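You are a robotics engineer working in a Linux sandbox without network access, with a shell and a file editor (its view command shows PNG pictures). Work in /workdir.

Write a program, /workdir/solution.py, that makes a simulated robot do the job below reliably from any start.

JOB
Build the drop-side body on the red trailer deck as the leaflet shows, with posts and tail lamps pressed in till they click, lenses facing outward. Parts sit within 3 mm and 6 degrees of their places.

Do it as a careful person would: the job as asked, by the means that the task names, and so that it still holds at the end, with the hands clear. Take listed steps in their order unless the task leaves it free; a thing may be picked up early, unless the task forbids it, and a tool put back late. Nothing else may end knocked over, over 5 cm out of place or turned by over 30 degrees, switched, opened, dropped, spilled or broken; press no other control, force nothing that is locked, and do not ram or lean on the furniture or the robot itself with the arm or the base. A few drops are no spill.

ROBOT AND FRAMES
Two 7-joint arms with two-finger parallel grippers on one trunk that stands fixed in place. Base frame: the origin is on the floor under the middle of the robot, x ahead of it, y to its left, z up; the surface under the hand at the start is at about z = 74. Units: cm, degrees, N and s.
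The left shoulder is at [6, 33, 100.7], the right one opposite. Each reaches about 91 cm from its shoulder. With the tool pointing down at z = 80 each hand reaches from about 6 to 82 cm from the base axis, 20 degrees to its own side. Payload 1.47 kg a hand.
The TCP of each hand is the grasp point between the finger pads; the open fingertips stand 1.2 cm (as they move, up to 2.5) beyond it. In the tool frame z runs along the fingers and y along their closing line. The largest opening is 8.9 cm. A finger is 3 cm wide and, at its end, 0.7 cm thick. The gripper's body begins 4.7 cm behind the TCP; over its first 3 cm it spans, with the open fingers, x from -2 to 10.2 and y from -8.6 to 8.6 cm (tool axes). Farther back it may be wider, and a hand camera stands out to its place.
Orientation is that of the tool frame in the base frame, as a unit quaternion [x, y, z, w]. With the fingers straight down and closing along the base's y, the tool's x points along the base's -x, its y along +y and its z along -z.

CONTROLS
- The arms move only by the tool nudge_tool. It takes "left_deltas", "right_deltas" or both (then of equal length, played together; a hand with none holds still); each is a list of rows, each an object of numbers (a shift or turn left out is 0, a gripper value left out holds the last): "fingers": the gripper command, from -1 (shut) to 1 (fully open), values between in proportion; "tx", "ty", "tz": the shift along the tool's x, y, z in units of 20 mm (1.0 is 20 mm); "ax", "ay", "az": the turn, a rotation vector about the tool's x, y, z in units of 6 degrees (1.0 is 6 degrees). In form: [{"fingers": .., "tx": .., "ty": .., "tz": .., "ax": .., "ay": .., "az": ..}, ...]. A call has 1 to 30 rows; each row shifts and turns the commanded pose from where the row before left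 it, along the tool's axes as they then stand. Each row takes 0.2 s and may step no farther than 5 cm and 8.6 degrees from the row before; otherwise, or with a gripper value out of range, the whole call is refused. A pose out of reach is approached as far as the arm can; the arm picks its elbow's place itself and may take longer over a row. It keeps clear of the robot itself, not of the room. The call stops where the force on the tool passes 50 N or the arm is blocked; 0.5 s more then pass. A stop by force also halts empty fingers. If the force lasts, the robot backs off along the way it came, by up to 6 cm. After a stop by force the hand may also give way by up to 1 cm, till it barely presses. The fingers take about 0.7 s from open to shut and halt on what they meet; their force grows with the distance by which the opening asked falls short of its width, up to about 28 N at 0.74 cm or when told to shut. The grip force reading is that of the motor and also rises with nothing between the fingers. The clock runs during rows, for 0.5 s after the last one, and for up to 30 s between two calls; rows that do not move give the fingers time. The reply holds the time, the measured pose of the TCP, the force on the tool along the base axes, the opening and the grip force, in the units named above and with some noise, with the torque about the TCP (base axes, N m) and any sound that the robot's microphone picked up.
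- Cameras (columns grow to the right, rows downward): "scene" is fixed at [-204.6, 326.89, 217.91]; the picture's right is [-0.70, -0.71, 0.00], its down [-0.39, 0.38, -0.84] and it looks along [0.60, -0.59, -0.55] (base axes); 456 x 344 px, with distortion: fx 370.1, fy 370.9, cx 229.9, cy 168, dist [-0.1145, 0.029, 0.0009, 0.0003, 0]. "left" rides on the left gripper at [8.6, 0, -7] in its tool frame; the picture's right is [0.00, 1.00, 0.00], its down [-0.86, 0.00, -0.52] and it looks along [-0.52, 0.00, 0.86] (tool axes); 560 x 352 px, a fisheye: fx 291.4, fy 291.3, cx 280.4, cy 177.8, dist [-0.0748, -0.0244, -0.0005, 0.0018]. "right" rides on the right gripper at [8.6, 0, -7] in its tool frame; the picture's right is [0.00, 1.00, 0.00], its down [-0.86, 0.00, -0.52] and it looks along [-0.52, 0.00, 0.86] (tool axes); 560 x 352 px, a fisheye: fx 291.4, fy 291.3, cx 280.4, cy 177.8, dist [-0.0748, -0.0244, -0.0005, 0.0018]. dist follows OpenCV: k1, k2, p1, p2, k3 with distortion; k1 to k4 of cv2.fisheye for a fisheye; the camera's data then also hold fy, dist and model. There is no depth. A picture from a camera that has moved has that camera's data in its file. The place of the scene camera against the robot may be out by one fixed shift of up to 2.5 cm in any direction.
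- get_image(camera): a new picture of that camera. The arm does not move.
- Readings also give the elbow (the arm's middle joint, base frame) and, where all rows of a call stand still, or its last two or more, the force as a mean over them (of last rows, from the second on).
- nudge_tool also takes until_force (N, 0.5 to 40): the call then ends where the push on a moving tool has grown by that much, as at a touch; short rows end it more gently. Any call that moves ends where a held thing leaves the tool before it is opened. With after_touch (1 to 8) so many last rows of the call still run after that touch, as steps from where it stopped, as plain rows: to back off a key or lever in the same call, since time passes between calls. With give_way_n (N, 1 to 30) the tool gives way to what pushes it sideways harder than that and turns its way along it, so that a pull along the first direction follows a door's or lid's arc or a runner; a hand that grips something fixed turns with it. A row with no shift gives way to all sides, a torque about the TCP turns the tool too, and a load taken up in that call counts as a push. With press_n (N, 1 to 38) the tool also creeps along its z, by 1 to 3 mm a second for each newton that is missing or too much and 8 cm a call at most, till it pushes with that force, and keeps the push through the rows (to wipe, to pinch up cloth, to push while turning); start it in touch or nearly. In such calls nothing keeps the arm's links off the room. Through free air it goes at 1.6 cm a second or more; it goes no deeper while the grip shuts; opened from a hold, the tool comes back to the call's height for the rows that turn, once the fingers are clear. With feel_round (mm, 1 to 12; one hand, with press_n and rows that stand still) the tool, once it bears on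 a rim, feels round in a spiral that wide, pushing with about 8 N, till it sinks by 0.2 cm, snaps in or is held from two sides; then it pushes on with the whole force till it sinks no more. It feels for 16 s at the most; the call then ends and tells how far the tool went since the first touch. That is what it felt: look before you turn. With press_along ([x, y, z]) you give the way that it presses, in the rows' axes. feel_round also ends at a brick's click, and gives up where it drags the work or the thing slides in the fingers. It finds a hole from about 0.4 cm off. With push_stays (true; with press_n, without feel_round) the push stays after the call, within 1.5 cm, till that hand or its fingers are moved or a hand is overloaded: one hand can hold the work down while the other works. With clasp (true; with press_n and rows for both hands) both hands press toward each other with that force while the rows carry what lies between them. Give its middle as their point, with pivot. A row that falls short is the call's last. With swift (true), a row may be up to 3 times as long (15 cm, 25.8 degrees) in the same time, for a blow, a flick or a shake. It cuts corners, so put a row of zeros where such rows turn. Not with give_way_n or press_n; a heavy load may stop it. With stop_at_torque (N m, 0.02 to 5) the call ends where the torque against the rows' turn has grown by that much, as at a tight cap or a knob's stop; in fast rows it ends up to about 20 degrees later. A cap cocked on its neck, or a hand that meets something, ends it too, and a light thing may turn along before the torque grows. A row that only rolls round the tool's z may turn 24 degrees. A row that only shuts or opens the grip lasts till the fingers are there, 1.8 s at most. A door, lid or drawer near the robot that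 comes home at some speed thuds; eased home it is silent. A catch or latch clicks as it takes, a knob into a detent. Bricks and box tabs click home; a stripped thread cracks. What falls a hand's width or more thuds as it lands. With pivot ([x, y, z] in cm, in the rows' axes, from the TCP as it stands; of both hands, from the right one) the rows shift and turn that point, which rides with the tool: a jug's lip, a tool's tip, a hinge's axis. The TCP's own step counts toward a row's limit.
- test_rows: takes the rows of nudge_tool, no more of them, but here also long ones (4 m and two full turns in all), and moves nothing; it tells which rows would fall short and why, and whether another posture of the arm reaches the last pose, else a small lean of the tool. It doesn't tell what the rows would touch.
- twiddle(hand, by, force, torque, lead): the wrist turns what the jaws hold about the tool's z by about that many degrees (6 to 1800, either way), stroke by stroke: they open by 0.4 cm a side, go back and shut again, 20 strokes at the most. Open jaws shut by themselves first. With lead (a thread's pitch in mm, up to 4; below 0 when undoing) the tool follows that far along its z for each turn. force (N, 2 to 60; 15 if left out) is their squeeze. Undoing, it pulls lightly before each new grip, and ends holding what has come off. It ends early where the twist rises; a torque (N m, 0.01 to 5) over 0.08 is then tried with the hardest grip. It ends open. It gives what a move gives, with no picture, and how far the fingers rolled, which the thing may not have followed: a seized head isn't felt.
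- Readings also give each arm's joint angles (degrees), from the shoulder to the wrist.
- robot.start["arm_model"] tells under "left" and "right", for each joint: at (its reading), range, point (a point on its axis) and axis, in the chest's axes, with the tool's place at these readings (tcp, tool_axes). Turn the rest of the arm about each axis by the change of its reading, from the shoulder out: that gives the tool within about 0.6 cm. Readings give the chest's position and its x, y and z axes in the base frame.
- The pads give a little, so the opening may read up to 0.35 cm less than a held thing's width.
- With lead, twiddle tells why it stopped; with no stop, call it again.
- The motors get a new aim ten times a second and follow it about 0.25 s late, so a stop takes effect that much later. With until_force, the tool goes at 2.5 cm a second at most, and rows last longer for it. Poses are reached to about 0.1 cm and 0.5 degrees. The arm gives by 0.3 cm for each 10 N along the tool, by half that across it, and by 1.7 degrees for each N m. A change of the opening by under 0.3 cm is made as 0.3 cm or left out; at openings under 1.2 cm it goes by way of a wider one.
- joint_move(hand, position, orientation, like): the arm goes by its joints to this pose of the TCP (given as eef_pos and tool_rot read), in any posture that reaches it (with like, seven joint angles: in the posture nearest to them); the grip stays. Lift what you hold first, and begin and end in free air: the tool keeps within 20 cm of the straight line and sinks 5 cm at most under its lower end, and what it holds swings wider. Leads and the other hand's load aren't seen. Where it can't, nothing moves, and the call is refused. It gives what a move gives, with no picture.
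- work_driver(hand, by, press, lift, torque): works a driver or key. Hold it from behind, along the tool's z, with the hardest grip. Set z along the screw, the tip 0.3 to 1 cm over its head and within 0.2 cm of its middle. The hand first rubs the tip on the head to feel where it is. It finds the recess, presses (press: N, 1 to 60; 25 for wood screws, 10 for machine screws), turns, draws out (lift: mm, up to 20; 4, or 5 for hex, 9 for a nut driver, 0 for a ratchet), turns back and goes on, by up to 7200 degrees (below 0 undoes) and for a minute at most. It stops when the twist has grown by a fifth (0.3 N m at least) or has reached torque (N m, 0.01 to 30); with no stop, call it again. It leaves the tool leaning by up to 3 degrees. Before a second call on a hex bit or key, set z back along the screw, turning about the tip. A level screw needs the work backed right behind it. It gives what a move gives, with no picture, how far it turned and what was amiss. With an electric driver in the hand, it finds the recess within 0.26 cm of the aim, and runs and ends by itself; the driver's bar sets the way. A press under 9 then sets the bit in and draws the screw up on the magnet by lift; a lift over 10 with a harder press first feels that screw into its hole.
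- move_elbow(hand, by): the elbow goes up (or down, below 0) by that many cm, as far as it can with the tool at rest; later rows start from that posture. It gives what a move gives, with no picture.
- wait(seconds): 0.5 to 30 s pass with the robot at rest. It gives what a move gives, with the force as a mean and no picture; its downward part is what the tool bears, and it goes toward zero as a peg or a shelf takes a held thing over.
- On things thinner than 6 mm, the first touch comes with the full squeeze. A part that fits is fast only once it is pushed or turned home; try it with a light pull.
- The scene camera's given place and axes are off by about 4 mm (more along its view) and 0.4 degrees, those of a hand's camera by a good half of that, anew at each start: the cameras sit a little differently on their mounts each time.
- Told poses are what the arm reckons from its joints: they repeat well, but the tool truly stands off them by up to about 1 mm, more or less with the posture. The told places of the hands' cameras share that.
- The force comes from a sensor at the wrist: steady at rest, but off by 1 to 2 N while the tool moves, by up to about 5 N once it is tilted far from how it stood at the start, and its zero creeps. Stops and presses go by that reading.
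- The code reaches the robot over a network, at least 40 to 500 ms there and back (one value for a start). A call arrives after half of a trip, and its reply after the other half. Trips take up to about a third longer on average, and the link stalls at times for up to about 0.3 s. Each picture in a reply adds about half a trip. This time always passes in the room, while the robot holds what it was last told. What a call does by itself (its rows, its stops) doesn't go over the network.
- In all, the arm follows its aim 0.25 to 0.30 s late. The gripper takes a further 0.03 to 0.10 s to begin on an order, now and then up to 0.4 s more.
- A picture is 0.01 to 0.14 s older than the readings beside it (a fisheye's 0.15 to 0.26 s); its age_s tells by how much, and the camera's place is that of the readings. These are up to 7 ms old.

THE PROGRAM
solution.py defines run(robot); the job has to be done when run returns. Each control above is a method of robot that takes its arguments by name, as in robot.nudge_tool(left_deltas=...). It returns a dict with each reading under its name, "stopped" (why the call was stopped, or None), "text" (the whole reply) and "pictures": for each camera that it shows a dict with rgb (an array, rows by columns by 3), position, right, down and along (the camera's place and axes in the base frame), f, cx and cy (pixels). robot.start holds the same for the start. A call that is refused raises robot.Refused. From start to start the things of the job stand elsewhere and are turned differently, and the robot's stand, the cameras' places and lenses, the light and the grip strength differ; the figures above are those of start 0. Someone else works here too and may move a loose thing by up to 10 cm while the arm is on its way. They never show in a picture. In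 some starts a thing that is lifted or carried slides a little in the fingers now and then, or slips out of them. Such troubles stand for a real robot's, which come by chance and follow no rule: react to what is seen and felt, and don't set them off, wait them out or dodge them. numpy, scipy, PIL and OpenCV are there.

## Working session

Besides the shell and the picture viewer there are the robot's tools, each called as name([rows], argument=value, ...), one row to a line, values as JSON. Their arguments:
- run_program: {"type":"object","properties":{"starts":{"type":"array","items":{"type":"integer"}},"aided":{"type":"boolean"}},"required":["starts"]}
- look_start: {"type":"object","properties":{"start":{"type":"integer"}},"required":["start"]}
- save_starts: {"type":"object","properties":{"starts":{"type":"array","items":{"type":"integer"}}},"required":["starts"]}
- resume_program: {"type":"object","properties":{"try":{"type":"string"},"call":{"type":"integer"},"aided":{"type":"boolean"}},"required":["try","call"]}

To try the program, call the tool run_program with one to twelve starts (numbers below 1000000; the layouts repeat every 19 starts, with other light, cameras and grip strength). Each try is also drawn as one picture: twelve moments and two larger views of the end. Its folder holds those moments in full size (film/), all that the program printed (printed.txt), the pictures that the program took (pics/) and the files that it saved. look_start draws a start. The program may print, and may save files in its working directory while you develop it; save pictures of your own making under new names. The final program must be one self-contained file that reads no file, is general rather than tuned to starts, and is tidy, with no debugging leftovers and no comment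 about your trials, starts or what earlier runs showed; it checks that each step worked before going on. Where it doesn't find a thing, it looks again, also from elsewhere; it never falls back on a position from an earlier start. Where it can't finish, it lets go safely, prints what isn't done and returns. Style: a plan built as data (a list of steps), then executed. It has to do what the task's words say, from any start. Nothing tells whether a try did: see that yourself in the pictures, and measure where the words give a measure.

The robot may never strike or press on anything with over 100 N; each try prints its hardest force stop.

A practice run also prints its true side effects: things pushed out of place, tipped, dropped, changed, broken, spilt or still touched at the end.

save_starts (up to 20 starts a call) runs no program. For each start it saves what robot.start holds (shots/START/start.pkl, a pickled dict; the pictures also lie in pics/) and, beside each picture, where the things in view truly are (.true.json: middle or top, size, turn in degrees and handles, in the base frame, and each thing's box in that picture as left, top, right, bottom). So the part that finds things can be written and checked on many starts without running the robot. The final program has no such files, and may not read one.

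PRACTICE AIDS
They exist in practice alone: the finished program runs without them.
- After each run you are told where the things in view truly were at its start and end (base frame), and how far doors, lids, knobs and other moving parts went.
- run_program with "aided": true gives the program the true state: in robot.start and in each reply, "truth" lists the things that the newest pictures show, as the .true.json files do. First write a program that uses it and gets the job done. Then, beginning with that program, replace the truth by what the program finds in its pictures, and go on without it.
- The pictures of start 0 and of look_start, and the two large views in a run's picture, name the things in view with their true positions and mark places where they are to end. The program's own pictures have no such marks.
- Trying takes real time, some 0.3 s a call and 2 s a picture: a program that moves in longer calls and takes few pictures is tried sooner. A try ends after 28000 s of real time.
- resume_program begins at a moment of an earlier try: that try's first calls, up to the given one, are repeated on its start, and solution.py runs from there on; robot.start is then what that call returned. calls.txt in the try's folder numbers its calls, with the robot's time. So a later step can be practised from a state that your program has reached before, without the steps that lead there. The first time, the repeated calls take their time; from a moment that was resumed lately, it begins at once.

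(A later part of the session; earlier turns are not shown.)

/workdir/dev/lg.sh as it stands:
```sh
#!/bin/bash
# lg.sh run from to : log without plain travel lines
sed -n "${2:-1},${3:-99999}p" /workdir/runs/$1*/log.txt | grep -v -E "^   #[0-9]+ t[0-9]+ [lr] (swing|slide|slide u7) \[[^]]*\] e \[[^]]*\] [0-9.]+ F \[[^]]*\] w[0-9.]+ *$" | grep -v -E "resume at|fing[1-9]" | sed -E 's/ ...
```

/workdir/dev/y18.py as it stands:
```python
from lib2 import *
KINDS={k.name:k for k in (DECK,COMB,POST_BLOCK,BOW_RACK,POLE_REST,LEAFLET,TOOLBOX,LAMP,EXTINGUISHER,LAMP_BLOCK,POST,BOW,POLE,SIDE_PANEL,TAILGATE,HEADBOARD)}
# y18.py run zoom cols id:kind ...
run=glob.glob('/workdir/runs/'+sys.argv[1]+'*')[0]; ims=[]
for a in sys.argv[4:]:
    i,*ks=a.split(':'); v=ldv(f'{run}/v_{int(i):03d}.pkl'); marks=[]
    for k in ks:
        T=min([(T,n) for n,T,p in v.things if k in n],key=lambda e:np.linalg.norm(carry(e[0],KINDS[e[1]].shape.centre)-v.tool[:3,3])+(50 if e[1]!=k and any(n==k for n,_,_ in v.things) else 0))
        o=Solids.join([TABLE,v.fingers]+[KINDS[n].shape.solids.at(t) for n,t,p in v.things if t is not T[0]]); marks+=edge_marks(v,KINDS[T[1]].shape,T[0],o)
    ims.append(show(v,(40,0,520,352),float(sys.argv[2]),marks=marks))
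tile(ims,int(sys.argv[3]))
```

```bash
cd /workdir && grep -n -E "TROUBLE|KNOCK|INSPECT|FIND|FOUND|^[A-Z]{3,} " runs/035_start12/log.txt | cut -c1-170
```

```text
44:TAKE tail lamp right lean 0 at [47.45 19.45 74.50] real 100
54:OFFER tail lamp right lean 43 at [42.00 -0.19 84.39] real 118
60:TAKE tail lamp left lean 47 at [42.00 -0.19 84.39] real 128
71:SEAT tail lamp left lean 0 at [64.79 -1.43 78.59] real 145
86:TAKE tail lamp left lean 0 at [66.03 16.02 74.50] real 176
95:REST tail lamp left lean 0 at [52.27 -2.96 79.12] real 190
104:TAKE tail lamp left lean 0 at [52.27 -2.96 79.12] real 207
113:OFFER tail lamp left lean 43 at [42.00 0.19 84.39] real 219
119:TAKE tail lamp right lean 47 at [42.00 0.19 84.39] real 227
129:SEAT tail lamp right lean 0 at [59.15 7.90 78.57] real 245
144:TAKE fire extinguisher left lean 30 at [88.41 27.33 74.00] real 272
154:SEAT fire extinguisher left lean 30 at [25.56 -13.60 77.82] real 282
171:TAKE toolbox left lean 30 at [54.15 44.45 74.00] real 301
181:REST toolbox left lean 30 at [51.94 -2.96 78.54] real 309
190:TAKE toolbox left lean 0 at [51.94 -2.96 78.54] real 323
197:SEAT toolbox left lean 0 at [29.42 -19.68 77.71] real 335
214:TAKE post right lean 0 at [68.29 -40.28 76.00] real 356
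225:SEAT post right lean 0 at [49.27 -14.00 78.49] real 373
239:KNOCK toolbox
240:TAKE toolbox left lean 0 at [29.36 -19.49 77.77] real 403
255:INSPECT
268:TAKE post right lean 0 at [68.46 -35.68 76.01] real 431
279:SEAT post right lean 0 at [40.65 -0.20 78.53] real 448
294:TAKE post right lean 0 at [68.57 -30.93 76.03] real 505
304:SEAT post right lean 0 at [62.86 -5.48 78.52] real 520
318:TAKE post right lean 0 at [72.87 -40.43 76.05] real 550
327:SEAT post right lean 0 at [54.55 8.14 78.57] real 563
342:TAKE post right lean 15 at [73.16 -35.84 76.06] real 596
352:SEAT post right lean 15 at [27.21 -8.59 78.58] real 604
367:TAKE post right lean 15 at [73.32 -31.03 76.07] real 631
377:SEAT post right lean 15 at [35.61 -22.18 78.53] real 642
391:TAKE side panel left lean 0 at [63.98 29.69 74.80] real 665
398:  TROUBLE the panel comb was not where it had been
400:  FIND AGAIN panel comb
410:  FOUND [68.14 28.84 75.10] up [0.00 0.00 1.00] NoneType truth None
412:TAKE side panel left lean 0 at [60.06 30.54 74.80] real 692
422:SEAT side panel left lean 0 at [42.36 -18.03 78.55] real 706
438:INSPECT
458:TAKE side panel left lean 0 at [63.35 29.96 74.78] real 738
470:SEAT side panel left lean 0 at [33.82 -4.44 78.61] real 755
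487:TAKE side panel left lean 0 at [66.62 29.35 74.76] real 774
492:  TROUBLE the panel comb was not where it had been
494:  FIND AGAIN panel comb
504:  FOUND [68.06 28.94 75.10] up [0.00 0.00 1.00] NoneType truth None
506:TAKE side panel left lean 0 at [66.44 29.28 74.80] real 797
516:SEAT side panel left lean 0 at [55.94 -9.65 78.54] real 814
532:INSPECT
555:TAKE side panel left lean 0 at [69.85 28.49 74.77] real 851
567:SEAT side panel left lean 0 at [47.31 4.10 78.58] real 870
584:TAKE tailgate left lean 0 at [73.08 27.77 74.77] real 892
593:  TROUBLE the fingers missed the tailgate
595:TAKE tailgate left lean 15 at [73.03 27.79 74.77] real 902
603:  TROUBLE the fingers missed the tailgate
605:TAKE tailgate left lean 0 at [73.02 27.54 74.76] real 909
614:SEAT tailgate left lean 0 at [58.61 1.42 78.65] real 919
630:KNOCK side panel
631:TAKE side panel left lean 0 at [42.44 -18.14 78.63] real 935
644:INSPECT
692:  FIND AGAIN side panel
708:  FOUND [32.80 -18.45 87.10] up [0.88 -0.47 0.02] NoneType truth ('[1.10 13.95 -6.20]', 0)
710:TAKE side panel right lean 89 at [33.99 -20.42 87.06] real 1026
720:  TROUBLE the side panel was not where it had been
722:  FIND AGAIN side panel
788:  FOUND [91.14 8.81 75.31] up [0.12 0.99 -0.06] NoneType truth ('[-35.14 -18.41 5.59]', 0)
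791:END real 1183 cpu 121 mem 400
```

```bash
cd /workdir && grep -n -E "TROUBLE|KNOCK|INSPECT|FIND|FOUND|^[A-Z]{3,} " runs/035_start17/log.txt | cut -c1-170
```

```text
52:TAKE tail lamp left lean 0 at [47.89 30.18 74.50] real 112
63:  TROUBLE the fingers missed the tail lamp
65:TAKE tail lamp left lean 0 at [47.93 30.28 74.50] real 128
71:  TROUBLE the tail lamp was not where it had been
73:  FIND AGAIN tail lamp
91:  FOUND [48.38 23.50 74.60] up [1.00 0.00 0.00] NoneType truth None
93:TAKE tail lamp left lean 0 at [48.38 23.80 74.50] real 170
103:OFFER tail lamp left lean 49 at [42.00 0.07 84.23] real 187
109:TAKE tail lamp right lean 56 at [42.00 0.07 84.23] real 195
120:SEAT tail lamp right lean 15 at [25.49 -16.97 78.57] real 214
133:INSPECT
135:TAKE tail lamp left lean 0 at [56.64 29.42 74.50] real 236
144:OFFER tail lamp left lean 65 at [59.35 0.07 90.86] real 253
150:TAKE tail lamp right lean 69 at [59.35 0.07 90.86] real 261
160:SEAT tail lamp right lean 15 at [24.93 -27.94 78.53] real 276
176:  TROUBLE the tail lamp is not in its place
178:  FIND AGAIN tail lamp
202:  FOUND [24.02 -27.75 79.33] up [1.00 0.02 -0.08] NoneType truth ('[0.08 -0.05 -0.13]', 90)
204:TAKE tail lamp right lean 35 at [23.71 -27.73 79.26] real 347
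213:REST tail lamp right lean 30 at [45.70 0.00 74.54] real 366
222:TAKE tail lamp left lean 0 at [45.70 0.00 74.54] real 386
232:OFFER tail lamp left lean 56 at [50.00 -0.11 90.19] real 400
237:TAKE tail lamp right lean 64 at [50.00 -0.11 90.19] real 406
248:SEAT tail lamp right lean 30 at [24.84 -27.87 78.54] real 422
262:INSPECT
264:TAKE fire extinguisher right lean 0 at [40.06 8.76 74.00] real 447
274:SEAT fire extinguisher right lean 0 at [64.68 -29.04 77.74] real 461
291:TAKE toolbox right lean 0 at [38.23 -9.61 74.00] real 480
300:SEAT toolbox right lean 0 at [65.07 -22.28 77.74] real 493
317:TAKE post right lean 0 at [71.66 -41.61 76.00] real 511
327:SEAT post right lean 0 at [61.40 -16.50 78.58] real 526
341:KNOCK toolbox
342:TAKE toolbox right lean 0 at [65.06 -22.24 77.76] real 558
356:INSPECT
366:TAKE post right lean 0 at [72.96 -46.12 76.02] real 585
376:SEAT post right lean 0 at [60.49 -32.41 78.55] real 597
391:TAKE post right lean 15 at [74.22 -50.73 76.04] real 622
400:SEAT post right lean 15 at [45.43 -15.56 78.57] real 630
414:TAKE post right lean 15 at [76.29 -40.42 76.04] real 650
423:SEAT post right lean 15 at [44.51 -31.50 78.58] real 661
437:TAKE post right lean 15 at [77.60 -44.84 76.06] real 685
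446:SEAT post right lean 15 at [29.47 -14.59 78.62] real 696
461:TAKE post right lean 15 at [78.81 -49.41 76.08] real 724
470:SEAT post right lean 15 at [28.58 -30.63 78.57] real 735
485:TAKE side panel left lean 0 at [63.21 19.38 74.80] real 770
496:SEAT side panel left lean 0 at [37.43 -14.99 78.54] real 784
513:TAKE side panel left lean 0 at [66.57 19.68 74.71] real 808
522:SEAT side panel left lean 0 at [53.36 -16.14 78.53] real 822
539:TAKE side panel left lean 45 at [69.88 20.04 74.70] real 866
548:OFFER side panel left lean 34 at [50.00 -0.27 86.32] real 887
554:TAKE side panel right lean 26 at [50.00 -0.27 86.32] real 893
565:SEAT side panel right lean 15 at [52.46 -32.05 78.63] real 909
589:TAKE side panel left lean 45 at [73.07 20.58 74.66] real 952
600:OFFER side panel left lean 34 at [50.00 -0.27 86.32] real 977
606:TAKE side panel right lean 26 at [50.00 -0.27 86.32] real 985
616:SEAT side panel right lean 15 at [36.56 -30.97 78.63] real 1003
640:TAKE tailgate left lean 15 at [76.31 20.98 74.62] real 1035
651:SEAT tailgate left lean 15 at [28.94 -22.51 78.55] real 1049
667:KNOCK side panel
668:TAKE side panel left lean 0 at [37.33 -15.14 78.44] real 1069
681:INSPECT
726:  FIND AGAIN side panel
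743:  FOUND [40.81 1.49 77.92] up [0.22 0.03 0.97] NoneType truth ('[0.09 -0.09 -0.02]', 13)
745:TAKE side panel left lean 3 at [41.32 1.51 75.68] real 1159
753:  TROUBLE the side panel slipped out of the fingers
756:  FIND AGAIN side panel
774:  FOUND [38.83 2.75 74.30] up [0.00 1.00 0.00] NoneType truth ('[0.17 0.05 0.00]', 88)
776:TAKE side panel right lean 0 at [38.82 0.45 74.30] real 1202
787:OFFER side panel right lean 45 at [49.24 -1.82 82.57] real 1227
793:TAKE side panel left lean 45 at [49.24 -1.82 82.57] real 1236
804:SEAT side panel left lean 0 at [37.45 -15.05 78.47] real 1255
812:  TROUBLE there is no clear way for the right hand
828:INSPECT
856:TAKE headboard left lean 45 at [79.60 21.40 74.62] real 1307
866:SEAT headboard left lean 45 at [60.92 -24.34 78.45] real 1325
883:TAKE roof bow right lean 0 at [52.54 -49.82 75.00] real 1348
893:SEAT roof bow right lean 0 at [60.86 -24.51 83.65] real 1363
909:KNOCK fire extinguisher
910:TAKE fire extinguisher right lean 30 at [64.69 -29.21 77.68] real 1385
916:  TROUBLE the right hand met something on its way
918:TAKE roof bow right lean 0 at [56.52 -48.66 74.97] real 1397
928:SEAT roof bow right lean 0 at [45.01 -23.55 83.70] real 1412
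945:TAKE fire extinguisher right lean 30 at [64.66 -29.14 77.69] real 1442
951:  TROUBLE the right hand met something on its way
953:TAKE fire extinguisher right lean 30 at [64.66 -29.14 77.69] real 1455
958:  TROUBLE the right hand met something on its way
960:TAKE fire extinguisher right lean 30 at [64.66 -29.14 77.69] real 1468
965:  TROUBLE the right hand met something on its way
967:TAKE fire extinguisher right lean 30 at [64.66 -29.14 77.69] real 1481
972:  TROUBLE the right hand met something on its way
974:TAKE fire extinguisher right lean 30 at [64.66 -29.14 77.69] real 1496
979:  TROUBLE the right hand met something on its way
981:TAKE fire extinguisher right lean 30 at [64.66 -29.14 77.69] real 1510
986:  TROUBLE the right hand met something on its way
989:END real 1635 cpu 271 mem 399
```

```bash
cd /workdir && dev/lg.sh 035_start12 388 425; echo ...; dev/lg.sh 035_start12 484 520; echo ...; dev/lg.sh 035_start12 582 630
```

```text
TAKE side panel left lean 0 at [63.98 29.69 74.80] real 665
 #273 look l 047
 fit panel comb [-0.35 -0.11 -0.00 0.00 0.00 -2.00] 0.16 620
 TROUBLE the panel comb was not where it had been
 FIND AGAIN panel comb
 #277 look l 048
 #279 look l 049
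 #281 look l 050
 search 0.35 0.06 0.06 [68.1 28.8 77.8]
 FOUND [68.14 28.84 75.10] up [0.00 0.00 1.00] NoneType truth None
TAKE side panel left lean 0 at [60.06 30.54 74.80] real 692
 #285 look l 051
 fit panel comb [0.06 0.11 -0.02 -0.00 0.00 -0.15] 0.58 586
 fit side panel [0.02 0.02 -0.00 0.19 0.00 -0.13] 0.73 80
 #287 l fing0.0 [60.12 30.64 79.97] e [-0.00 0.01 -0.01] 0.2 F [-0. -1. 0.] w0.57 
 #288 l slide u9 [60.10 30.66 82.98] e [-0.02 0.03 -0.00] 0.2 F [-0. -1. -0.] w0.57 
SEAT side panel left lean 0 at [42.36 -18.03 78.55] real 706
...
 fit side panel [-0.00 -0.00 -0.03 -1.36 0.17 0.30] 0.85 49
 misfit 0.03 1.4
TAKE side panel left lean 0 at [66.62 29.35 74.76] real 774
 #326 look l 059
 fit panel comb [-0.05 0.02 -0.02 -0.00 -0.01 0.06] 0.47 480
 TROUBLE the panel comb was not where it had been
 FIND AGAIN panel comb
 #330 look l 060
 #332 look l 061
 #334 look l 062
 search 0.35 0.09 0.09 [68.1 28.9 77.7]
 FOUND [68.06 28.94 75.10] up [0.00 0.00 1.00] NoneType truth None
TAKE side panel left lean 0 at [66.44 29.28 74.80] real 797
 #338 look l 063
 fit panel comb [0.18 -0.10 -0.03 0.00 -0.00 -0.21] 0.51 505
 fit side panel [0.01 0.01 -0.00 0.18 0.00 0.05] 0.71 80
 #340 l fing0.0 [66.66 29.19 80.01] e [0.04 0.02 0.04] 0.2 F [-0. -1. 0.] w0.57 
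 #341 l slide u9 [66.63 29.16 83.00] e [0.01 -0.01 0.03] 0.2 F [-0. -1. -0.] w0.57 
SEAT side panel left lean 0 at [55.94 -9.65 78.54] real 814
 #345 look l 064
...
 misfit 0.03 1.5
TAKE tailgate left lean 0 at [73.08 27.77 74.77] real 892
 #378 look l 071
 fit panel comb [-0.03 0.12 -0.00 0.00 -0.00 0.10] 0.53 338
 fit tailgate [0.10 0.00 0.00 -0.01 0.00 0.03] 0.55 60
 #379 l slide u7 [73.66 30.15 83.37] e [0.11 -0.09 3.40] 0.5 F [-0. -1. 1.] w2.21 UF 
 TROUBLE the fingers missed the tailgate
TAKE tailgate left lean 15 at [73.03 27.79 74.77] real 902
 #383 look l 072
 fit panel comb [-0.02 -0.18 -0.01 -0.00 -0.00 -0.01] 0.53 382
 fit tailgate [0.07 0.01 -0.00 0.34 -0.02 0.03] 0.72 87
 #384 l slide u7 [72.05 22.52 83.30] e [-0.03 -0.70 3.03] 0.2 F [-0. -1. 2.] w2.21 UF 
 TROUBLE the fingers missed the tailgate
TAKE tailgate left lean 0 at [73.02 27.54 74.76] real 909
 #389 look l 073
 fit panel comb [0.07 0.15 0.00 -0.00 0.00 -0.06] 0.50 342
 fit tailgate [-0.23 0.01 0.00 -0.00 0.01 -0.06] 0.93 43
 #391 l fing0.0 [73.11 27.94 79.96] e [-0.01 0.01 -0.01] 0.2 F [ 0. -1. 0.] w0.57 
 #392 l slide u9 [73.13 27.89 82.98] e [0.01 -0.04 0.01] 0.2 F [-0. -1. -0.] w0.57 
SEAT tailgate left lean 0 at [58.61 1.42 78.65] real 919
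 #396 look l 074
 fit deck [0.00 -0.01 -0.04 0.01 -0.04 0.11] 0.69 815
 fit load [-0.01 0.00 0.02 -0.00 0.03 0.03] 0.00 0
 #398 l slide u5 [58.61 1.47 83.76] e [-0.01 0.06 0.54] 0.2 F [-0. -1. 1.] w0.57 UF 
 inserted True [-0.01 0.06 -0.06]
 #401 look l 075
 fit deck [-0.06 -0.05 0.01 -0.00 0.01 -0.07] 0.81 918
 fit tailgate [-0.00 -0.01 -0.01 -1.00 0.03 -0.08] 0.75 48
 misfit 0.01 1.0
KNOCK side panel
```

```bash
cd /workdir && dev/lg.sh 035_start17 135 262; echo ...; sed -n 800,828p runs/035_start17/log.txt | cut -c1-200; echo ...;  sed -n 908,960p runs/035_start17/log.txt | cut -c1-250
```

```text
TAKE tail lamp left lean 0 at [56.64 29.42 74.50] real 236
 #100 look l 026
 fit tail lamp [-0.09 -0.15 -0.00 0.00 -0.00 0.16] 0.75 38
 #102 l fing0.0 [57.44 29.42 76.63] e [0.02 -0.00 0.03] 0.2 F [ 0. 0. -0.] w3.38 
 #103 l slide u9 [57.41 29.41 79.64] e [-0.01 -0.01 0.04] 0.2 F [ 0. -0. -0.] w3.38 
OFFER tail lamp left lean 65 at [59.35 0.07 90.86] real 253
 #107 look l 027
 fit load [-0.00 0.00 0.01 -0.01 0.25 0.00] 0.00 0
TAKE tail lamp right lean 69 at [59.35 0.07 90.86] real 261
 #109 look r 028
 fit tail lamp [-0.06 -0.03 -0.00 -0.01 -0.00 0.33] 0.66 12
 fit tail lamp [-0.06 -0.03 -0.00 -0.01 -0.00 0.33] 0.66 12
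 #111 r fing0.0 [57.26 -2.32 92.70] e [-0.02 -0.01 0.01] 0.2 F [ 0. 0. -1.] w3.38 
SEAT tail lamp right lean 15 at [24.93 -27.94 78.53] real 276
 #117 look r 029
 fit deck [-0.04 0.10 0.03 -0.01 -0.00 0.15] 0.88 496
 fit load [0.10 0.00 0.06 0.04 21.23 -0.04] 0.00 0
 #119 r slide u5 [24.68 -27.91 82.41] e [-0.07 -0.08 0.66] 0.2 F [0. 0. 1.] w3.38 UF 
 inserted True [-0.07 -0.08 0.06]
 #120 r slide u26 [25.60 -27.93 81.49] e [0.85 -0.10 3.09] 0.4 F [0. 0. 1.] w3.38 UF 
 #121 r slide u34 [25.57 -27.94 81.48] e [0.82 -0.11 3.99] 0.3 F [-0. -0. 2.] w3.38 UF 
 #124 look r 030
 fit deck [-0.05 -0.03 -0.02 -0.02 0.00 0.04] 0.82 408
 fit tail lamp [0.02 -0.02 0.12 0.02 0.04 -0.04] 0.55 27
 TROUBLE the tail lamp is not in its place
 FIND AGAIN tail lamp
 #129 look r 031
 #133 look r 032
 #137 look r 033
 search 0.50 0.43 0.08 [ 24. -27.8 79.1]
 #141 look r 034
 #145 look r 035
 search 0.59 0.49 0.36 [ 24. -27.8 79.3]
 FOUND [24.02 -27.75 79.33] up [1.00 0.02 -0.08] NoneType truth ('[0.08 -0.05 -0.13]', 90)
TAKE tail lamp right lean 35 at [23.71 -27.73 79.26] real 347
 #149 look r 036
 fit tail lamp [0.07 0.03 -0.00 0.00 0.00 0.18] 0.63 61
 #151 r fing0.0 [24.65 -27.70 81.74] e [-0.05 0.00 0.02] 0.2 F [0. 0. 0.] w3.38 
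 #152 r slide u9 [24.76 -27.73 84.65] e [0.06 -0.03 -0.07] 0.2 F [ 1. 0. -0.] w3.38 
REST tail lamp right lean 30 at [45.70 0.00 74.54] real 366
 #156 look r 037
 fit load [0.00 -0.00 0.00 0.00 0.15 -0.00] 0.00 0
 #157 r slide u2.5 [46.37 0.00 77.23] e [0.01 0.00 0.64] 0.4 F [0. 1. 1.] w3.38 UF 
TAKE tail lamp left lean 0 at [45.70 0.00 74.54] real 386
 #164 look l 038
 fit tail lamp [-0.18 -0.08 -0.00 0.00 0.00 0.41] 0.81 45
 #166 l fing0.0 [44.64 -0.07 76.64] e [-0.01 0.02 0.04] 0.3 F [ 0. 0. -0.] w3.38 
 #167 l slide u9 [44.65 -0.09 79.62] e [0.00 -0.00 0.02] 0.3 F [ 0. 0. -0.] w3.38 
OFFER tail lamp left lean 56 at [50.00 -0.11 90.19] real 400
 #170 look l 039
 fit load [-0.01 0.00 0.05 0.00 -0.08 0.00] 0.00 0
TAKE tail lamp right lean 64 at [50.00 -0.11 90.19] real 406
 #173 look r 040
 fit tail lamp [0.13 -0.08 0.01 0.00 0.00 -0.14] 0.59 13
 fit tail lamp [0.13 -0.08 0.01 0.00 0.00 -0.14] 0.59 13
 #175 r fing0.0 [50.09 -2.03 93.40] e [-0.03 0.04 -0.02] 0.1 F [-0. -1. 0.] w3.38 
SEAT tail lamp right lean 30 at [24.84 -27.87 78.54] real 422
 #182 look r 041
 fit deck [0.07 0.05 0.03 0.00 -0.00 0.01] 0.83 484
 fit load [-0.01 -0.00 -0.01 0.02 -0.04 -0.02] 0.00 0
 #184 r slide u5 [24.97 -27.81 83.18] e [0.10 0.01 1.48] 0.2 F [ 1. -0. -0.] w3.38 UF 
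 #185 r slide p8 [24.87 -27.96 82.46] e [0.00 -0.14 -0.72] 0.2 F [ 1. -0. 1.] w3.38 it sank and bears again, or is held from two sides 
 inserted True [0.00 -0.14 0.16]
 #186 r slide u26 [24.95 -27.96 82.12] e [0.08 0.00 3.66] 0.2 F [ 2. -0. -1.] w3.38 UF snap
INSPECT
...
   #519 t1135 l fing0.0 [47.19 2.22 86.10] e [-0.05 0.02 -0.07] 0.3 F [2. 0. 0.] w0.57  
   #520 t1136 r fing5.8 [52.82 -2.27 85.89] e [-0.01 -0.00 -0.03] 0.3 F [1. 0. 0.] w5.85  
   #521 t1138 r slide [49.98 -5.71 92.45] e [-0.08 -0.00 -0.01] 0.2 F [ 1. -0.  0.] w5.85  
   #522 t1140 r swing [26.97 -40.01 107.98] e [-0.03 -0.01 -0.02] 0.1 F [ 1. -0.  0.] w5.85  
SEAT side panel left lean 0 at [37.45 -15.05 78.47] real 1255
   #523 t1141 l slide [47.24 2.20 91.80] e [0.00 0.00 -0.02] 0.2 F [ 1. -0.  0.] w0.57  
   #524 t1144 l swing [40.01 -15.16 92.89] e [0.04 0.02 0.01] 0.3 F [ 0. -0.  0.] w0.57  
   #525 t1146 l slide u7 [40.00 -15.15 90.62] e [0.03 0.03 0.00] 0.3 F [ 0. -0.  0.] w0.57  
   #526 look l 104
  fit deck [0.05 -0.23 0.01 -0.02 -0.01 -0.06] 0.91 514
  fit load [0.00 0.00 0.01 -0.00 0.04 0.04] 0.00 0
   #527 t1148 r fing8.9 [27.01 -39.96 108.03] e [0.01 0.04 0.03] 0.2 F [ 1. -0.  0.] w8.89  
  TROUBLE there is no clear way for the right hand
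   #528 t1150 r swing [37.08 -26.71 97.06] e [0.01 -0.00 0.03] 0.2 F [1. 0. 0.] w8.89  
   #529 look r 105
  fit deck [0.05 0.22 0.06 -0.07 -0.03 0.25] 0.82 532
  fit side panel [-0.17 -0.01 0.30 0.02 0.02 -0.01] 0.63 104
   #530 t1153 r swing [26.99 -39.98 107.99] e [-0.01 0.02 -0.01] 0.3 F [ 1.  0. -0.] w8.89  
  SIDE [-0.18 -0.01 -0.29] 0.0 truth-belief [0.03 0.07 0.24]
   #531 t1154 l slide [39.86 -15.36 90.42] e [0.01 0.04 -0.02] 0.3 F [ 1. -0.  0.] w0.57  
   #532 t1159 l slide u5 [39.90 -15.37 83.82] e [0.05 0.03 0.48] 0.2 F [0. 1. 1.] w0.57 stopped in row 24 (left): UF 
  inserted True [0.05 0.03 -0.12]
   #533 t1160 l fing2.2 [39.80 -15.42 83.83] e [-0.05 -0.02 0.01] 0.2 F [ 0. -0.  1.] w2.20  
   #534 t1162 l slide [37.80 -15.40 91.87] e [-0.05 -0.02 0.05] 0.2 F [ 0. -0.  1.] w2.20  
   #535 look l 106
  fit deck [-0.10 0.09 -0.07 0.08 0.01 0.08] 0.90 899
  fit side panel [-0.01 0.04 0.07 0.07 0.31 -0.19] 0.95 91
  misfit 0.08 0.4
INSPECT
...
  misfit 0.08 0.5
KNOCK fire extinguisher
TAKE fire extinguisher right lean 30 at [64.69 -29.21 77.68] real 1385
   #575 t1238 r fing3.0 [59.05 -24.37 100.02] e [-0.02 -0.03 -0.05] 0.1 F [ 1. -0.  0.] w2.93  
   #576 t1239 r slide [59.04 -24.37 102.21] e [-0.03 -0.03 -0.06] 0.1 F [ 1. -0.  0.] w2.93  
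   #577 t1241 r swing [61.07 -29.04 102.76] e [0.02 -0.04 0.03] 0.3 F [1. 1. 0.] w2.93  
   #578 t1247 r slide u7 [64.21 -30.37 91.50] e [-0.54 0.15 2.08] 0.2 F [1. 0. 1.] w2.93 stopped in row 4 (right): UF 
   #579 t1248 r slide [61.08 -29.02 102.76] e [0.03 -0.02 0.03] 0.2 F [1. 1. 0.] w2.93  
  TROUBLE the right hand met something on its way
== resume at 579
TAKE roof bow right lean 0 at [56.52 -48.66 74.97] real 1397
   #580 t1250 r fing2.6 [61.07 -29.03 102.76] e [0.02 -0.03 0.03] 0.2 F [1. 1. 0.] w2.62  
   #581 t1254 r swing [54.52 -48.68 97.24] e [-0.00 -0.02 -0.05] 0.3 F [ 1.  0. -1.] w2.62  
   #582 t1257 r slide u7 [54.55 -48.68 91.25] e [0.03 -0.02 -0.04] 0.4 F [1. 0. 0.] w2.62  
   #583 look r 116
  fit bow rack [-0.08 -0.05 -0.01 0.00 -0.01 -0.16] 0.89 317
  fit roof bow [-0.08 -0.01 -0.01 -0.10 0.06 -0.04] 0.98 102
   #584 t1261 r slide u7 [56.46 -48.75 83.26] e [0.00 0.03 -0.02] 0.2 F [1. 0. 0.] w2.62  
   #585 t1262 r fing0.0 [56.45 -48.75 83.25] e [-0.01 0.03 -0.03] 0.2 F [1. 0. 0.] w0.99  
   #586 t1264 r slide u9 [56.42 -48.75 86.25] e [-0.04 0.03 -0.03] 0.2 F [ 0.  0. -0.] w0.99  
SEAT roof bow right lean 0 at [45.01 -23.55 83.70] real 1412
   #587 t1266 r slide [56.40 -48.78 102.98] e [-0.06 0.00 -0.01] 0.2 F [ 1.  0. -0.] w0.99  
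   #588 t1272 r swing [44.99 -23.54 103.06] e [-0.03 0.01 0.05] 0.1 F [1. 0. 0.] w0.99  
   #589 t1276 r slide u7 [45.00 -23.55 94.92] e [-0.02 0.00 0.03] 0.2 F [ 1.  0. -0.] w0.99  
   #590 look r 117
  fit deck [-0.00 0.10 0.03 -0.02 0.01 -0.00] 0.74 1069
  fit load [0.00 0.00 0.01 0.01 0.04 -0.02] 0.00 0
   #591 t1278 r slide [45.03 -23.39 94.40] e [0.01 0.05 -0.03] 0.2 F [ 1. -0.  0.] w0.99  
   #592 t1280 r slide u5 [45.01 -23.49 92.12] e [-0.01 -0.05 0.69] 0.2 F [ 0. -0.  0.] w0.99 stopped in row 10 (right): UF 
  inserted True [-0.01 -0.05 0.09]
   #593 t1281 r fing2.6 [45.01 -23.49 92.12] e [-0.01 -0.05 -0.00] 0.2 F [1. 0. 0.] w2.62  
   #594 t1283 r slide [43.00 -23.36 100.07] e [-0.02 0.07 -0.05] 0.2 F [ 0. -0. -0.] w2.62  
   #595 look r 118
  fit deck [-0.02 -0.04 -0.00 -0.01 0.06 0.05] 0.82 1025
  fit roof bow [0.01 -0.01 0.15 -0.00 0.62 0.16] 0.91 101
  misfit 0.15 0.6
== resume at 595
TAKE fire extinguisher right lean 30 at [64.66 -29.14 77.69] real 1442
   #596 t1285 r fing3.0 [43.00 -23.41 100.06] e [-0.02 0.02 -0.06] 0.2 F [ 1. -1.  0.] w2.93  
   #597 t1287 r slide [43.01 -23.42 112.08] e [-0.03 -0.04 -0.04] 0.2 F [ 1. -0.  0.] w2.93  
   #598 t1289 r swing [60.70 -29.58 102.78] e [0.03 -0.02 0.00] 0.2 F [1. 0. 0.] w2.93  
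   #599 t1295 r slide u7 [64.12 -30.31 91.51] e [-0.62 0.14 2.07] 0.2 F [ 1. -0.  1.] w2.93 stopped in row 4 (right): UF 
   #600 t1297 r slide [60.73 -29.59 102.77] e [0.06 -0.03 -0.01] 0.3 F [ 1.  0. -0.] w2.93  
  TROUBLE the right hand met something on its way
== resume at 600
TAKE fire extinguisher right lean 30 at [64.66 -29.14 77.69] real 1455
   #601 t1300 r slide [54.98 -27.44 113.16] e [0.01 0.02 -0.01] 0.2 F [ 1.  0. -0.] w2.93  
   #602 t1301 r swing [60.64 -29.54 102.86] e [-0.03 0.02 0.08] 0.2 F [1. 1. 0.] w2.93  
   #603 t1306 r slide u7 [64.09 -30.37 91.50] e [-0.65 0.08 2.06] 0.2 F [ 1. -1.  1.] w2.93 stopped in row 4 (right): UF 
   #604 t1308 r slide [60.70 -29.57 102.76] e [0.03 -0.01 -0.02] 0.3 F [ 1.  0. -0.] w2.93  
  TROUBLE the right hand met something on its way
== resume at 604
TAKE fire extinguisher right lean 30 at [64.66 -29.14 77.69] real 1468
```

```bash
cd /workdir/dev && python y18.py 035_start12 2 2 47:comb 51:comb 59:comb 71:comb
```

```text
(no output)
```

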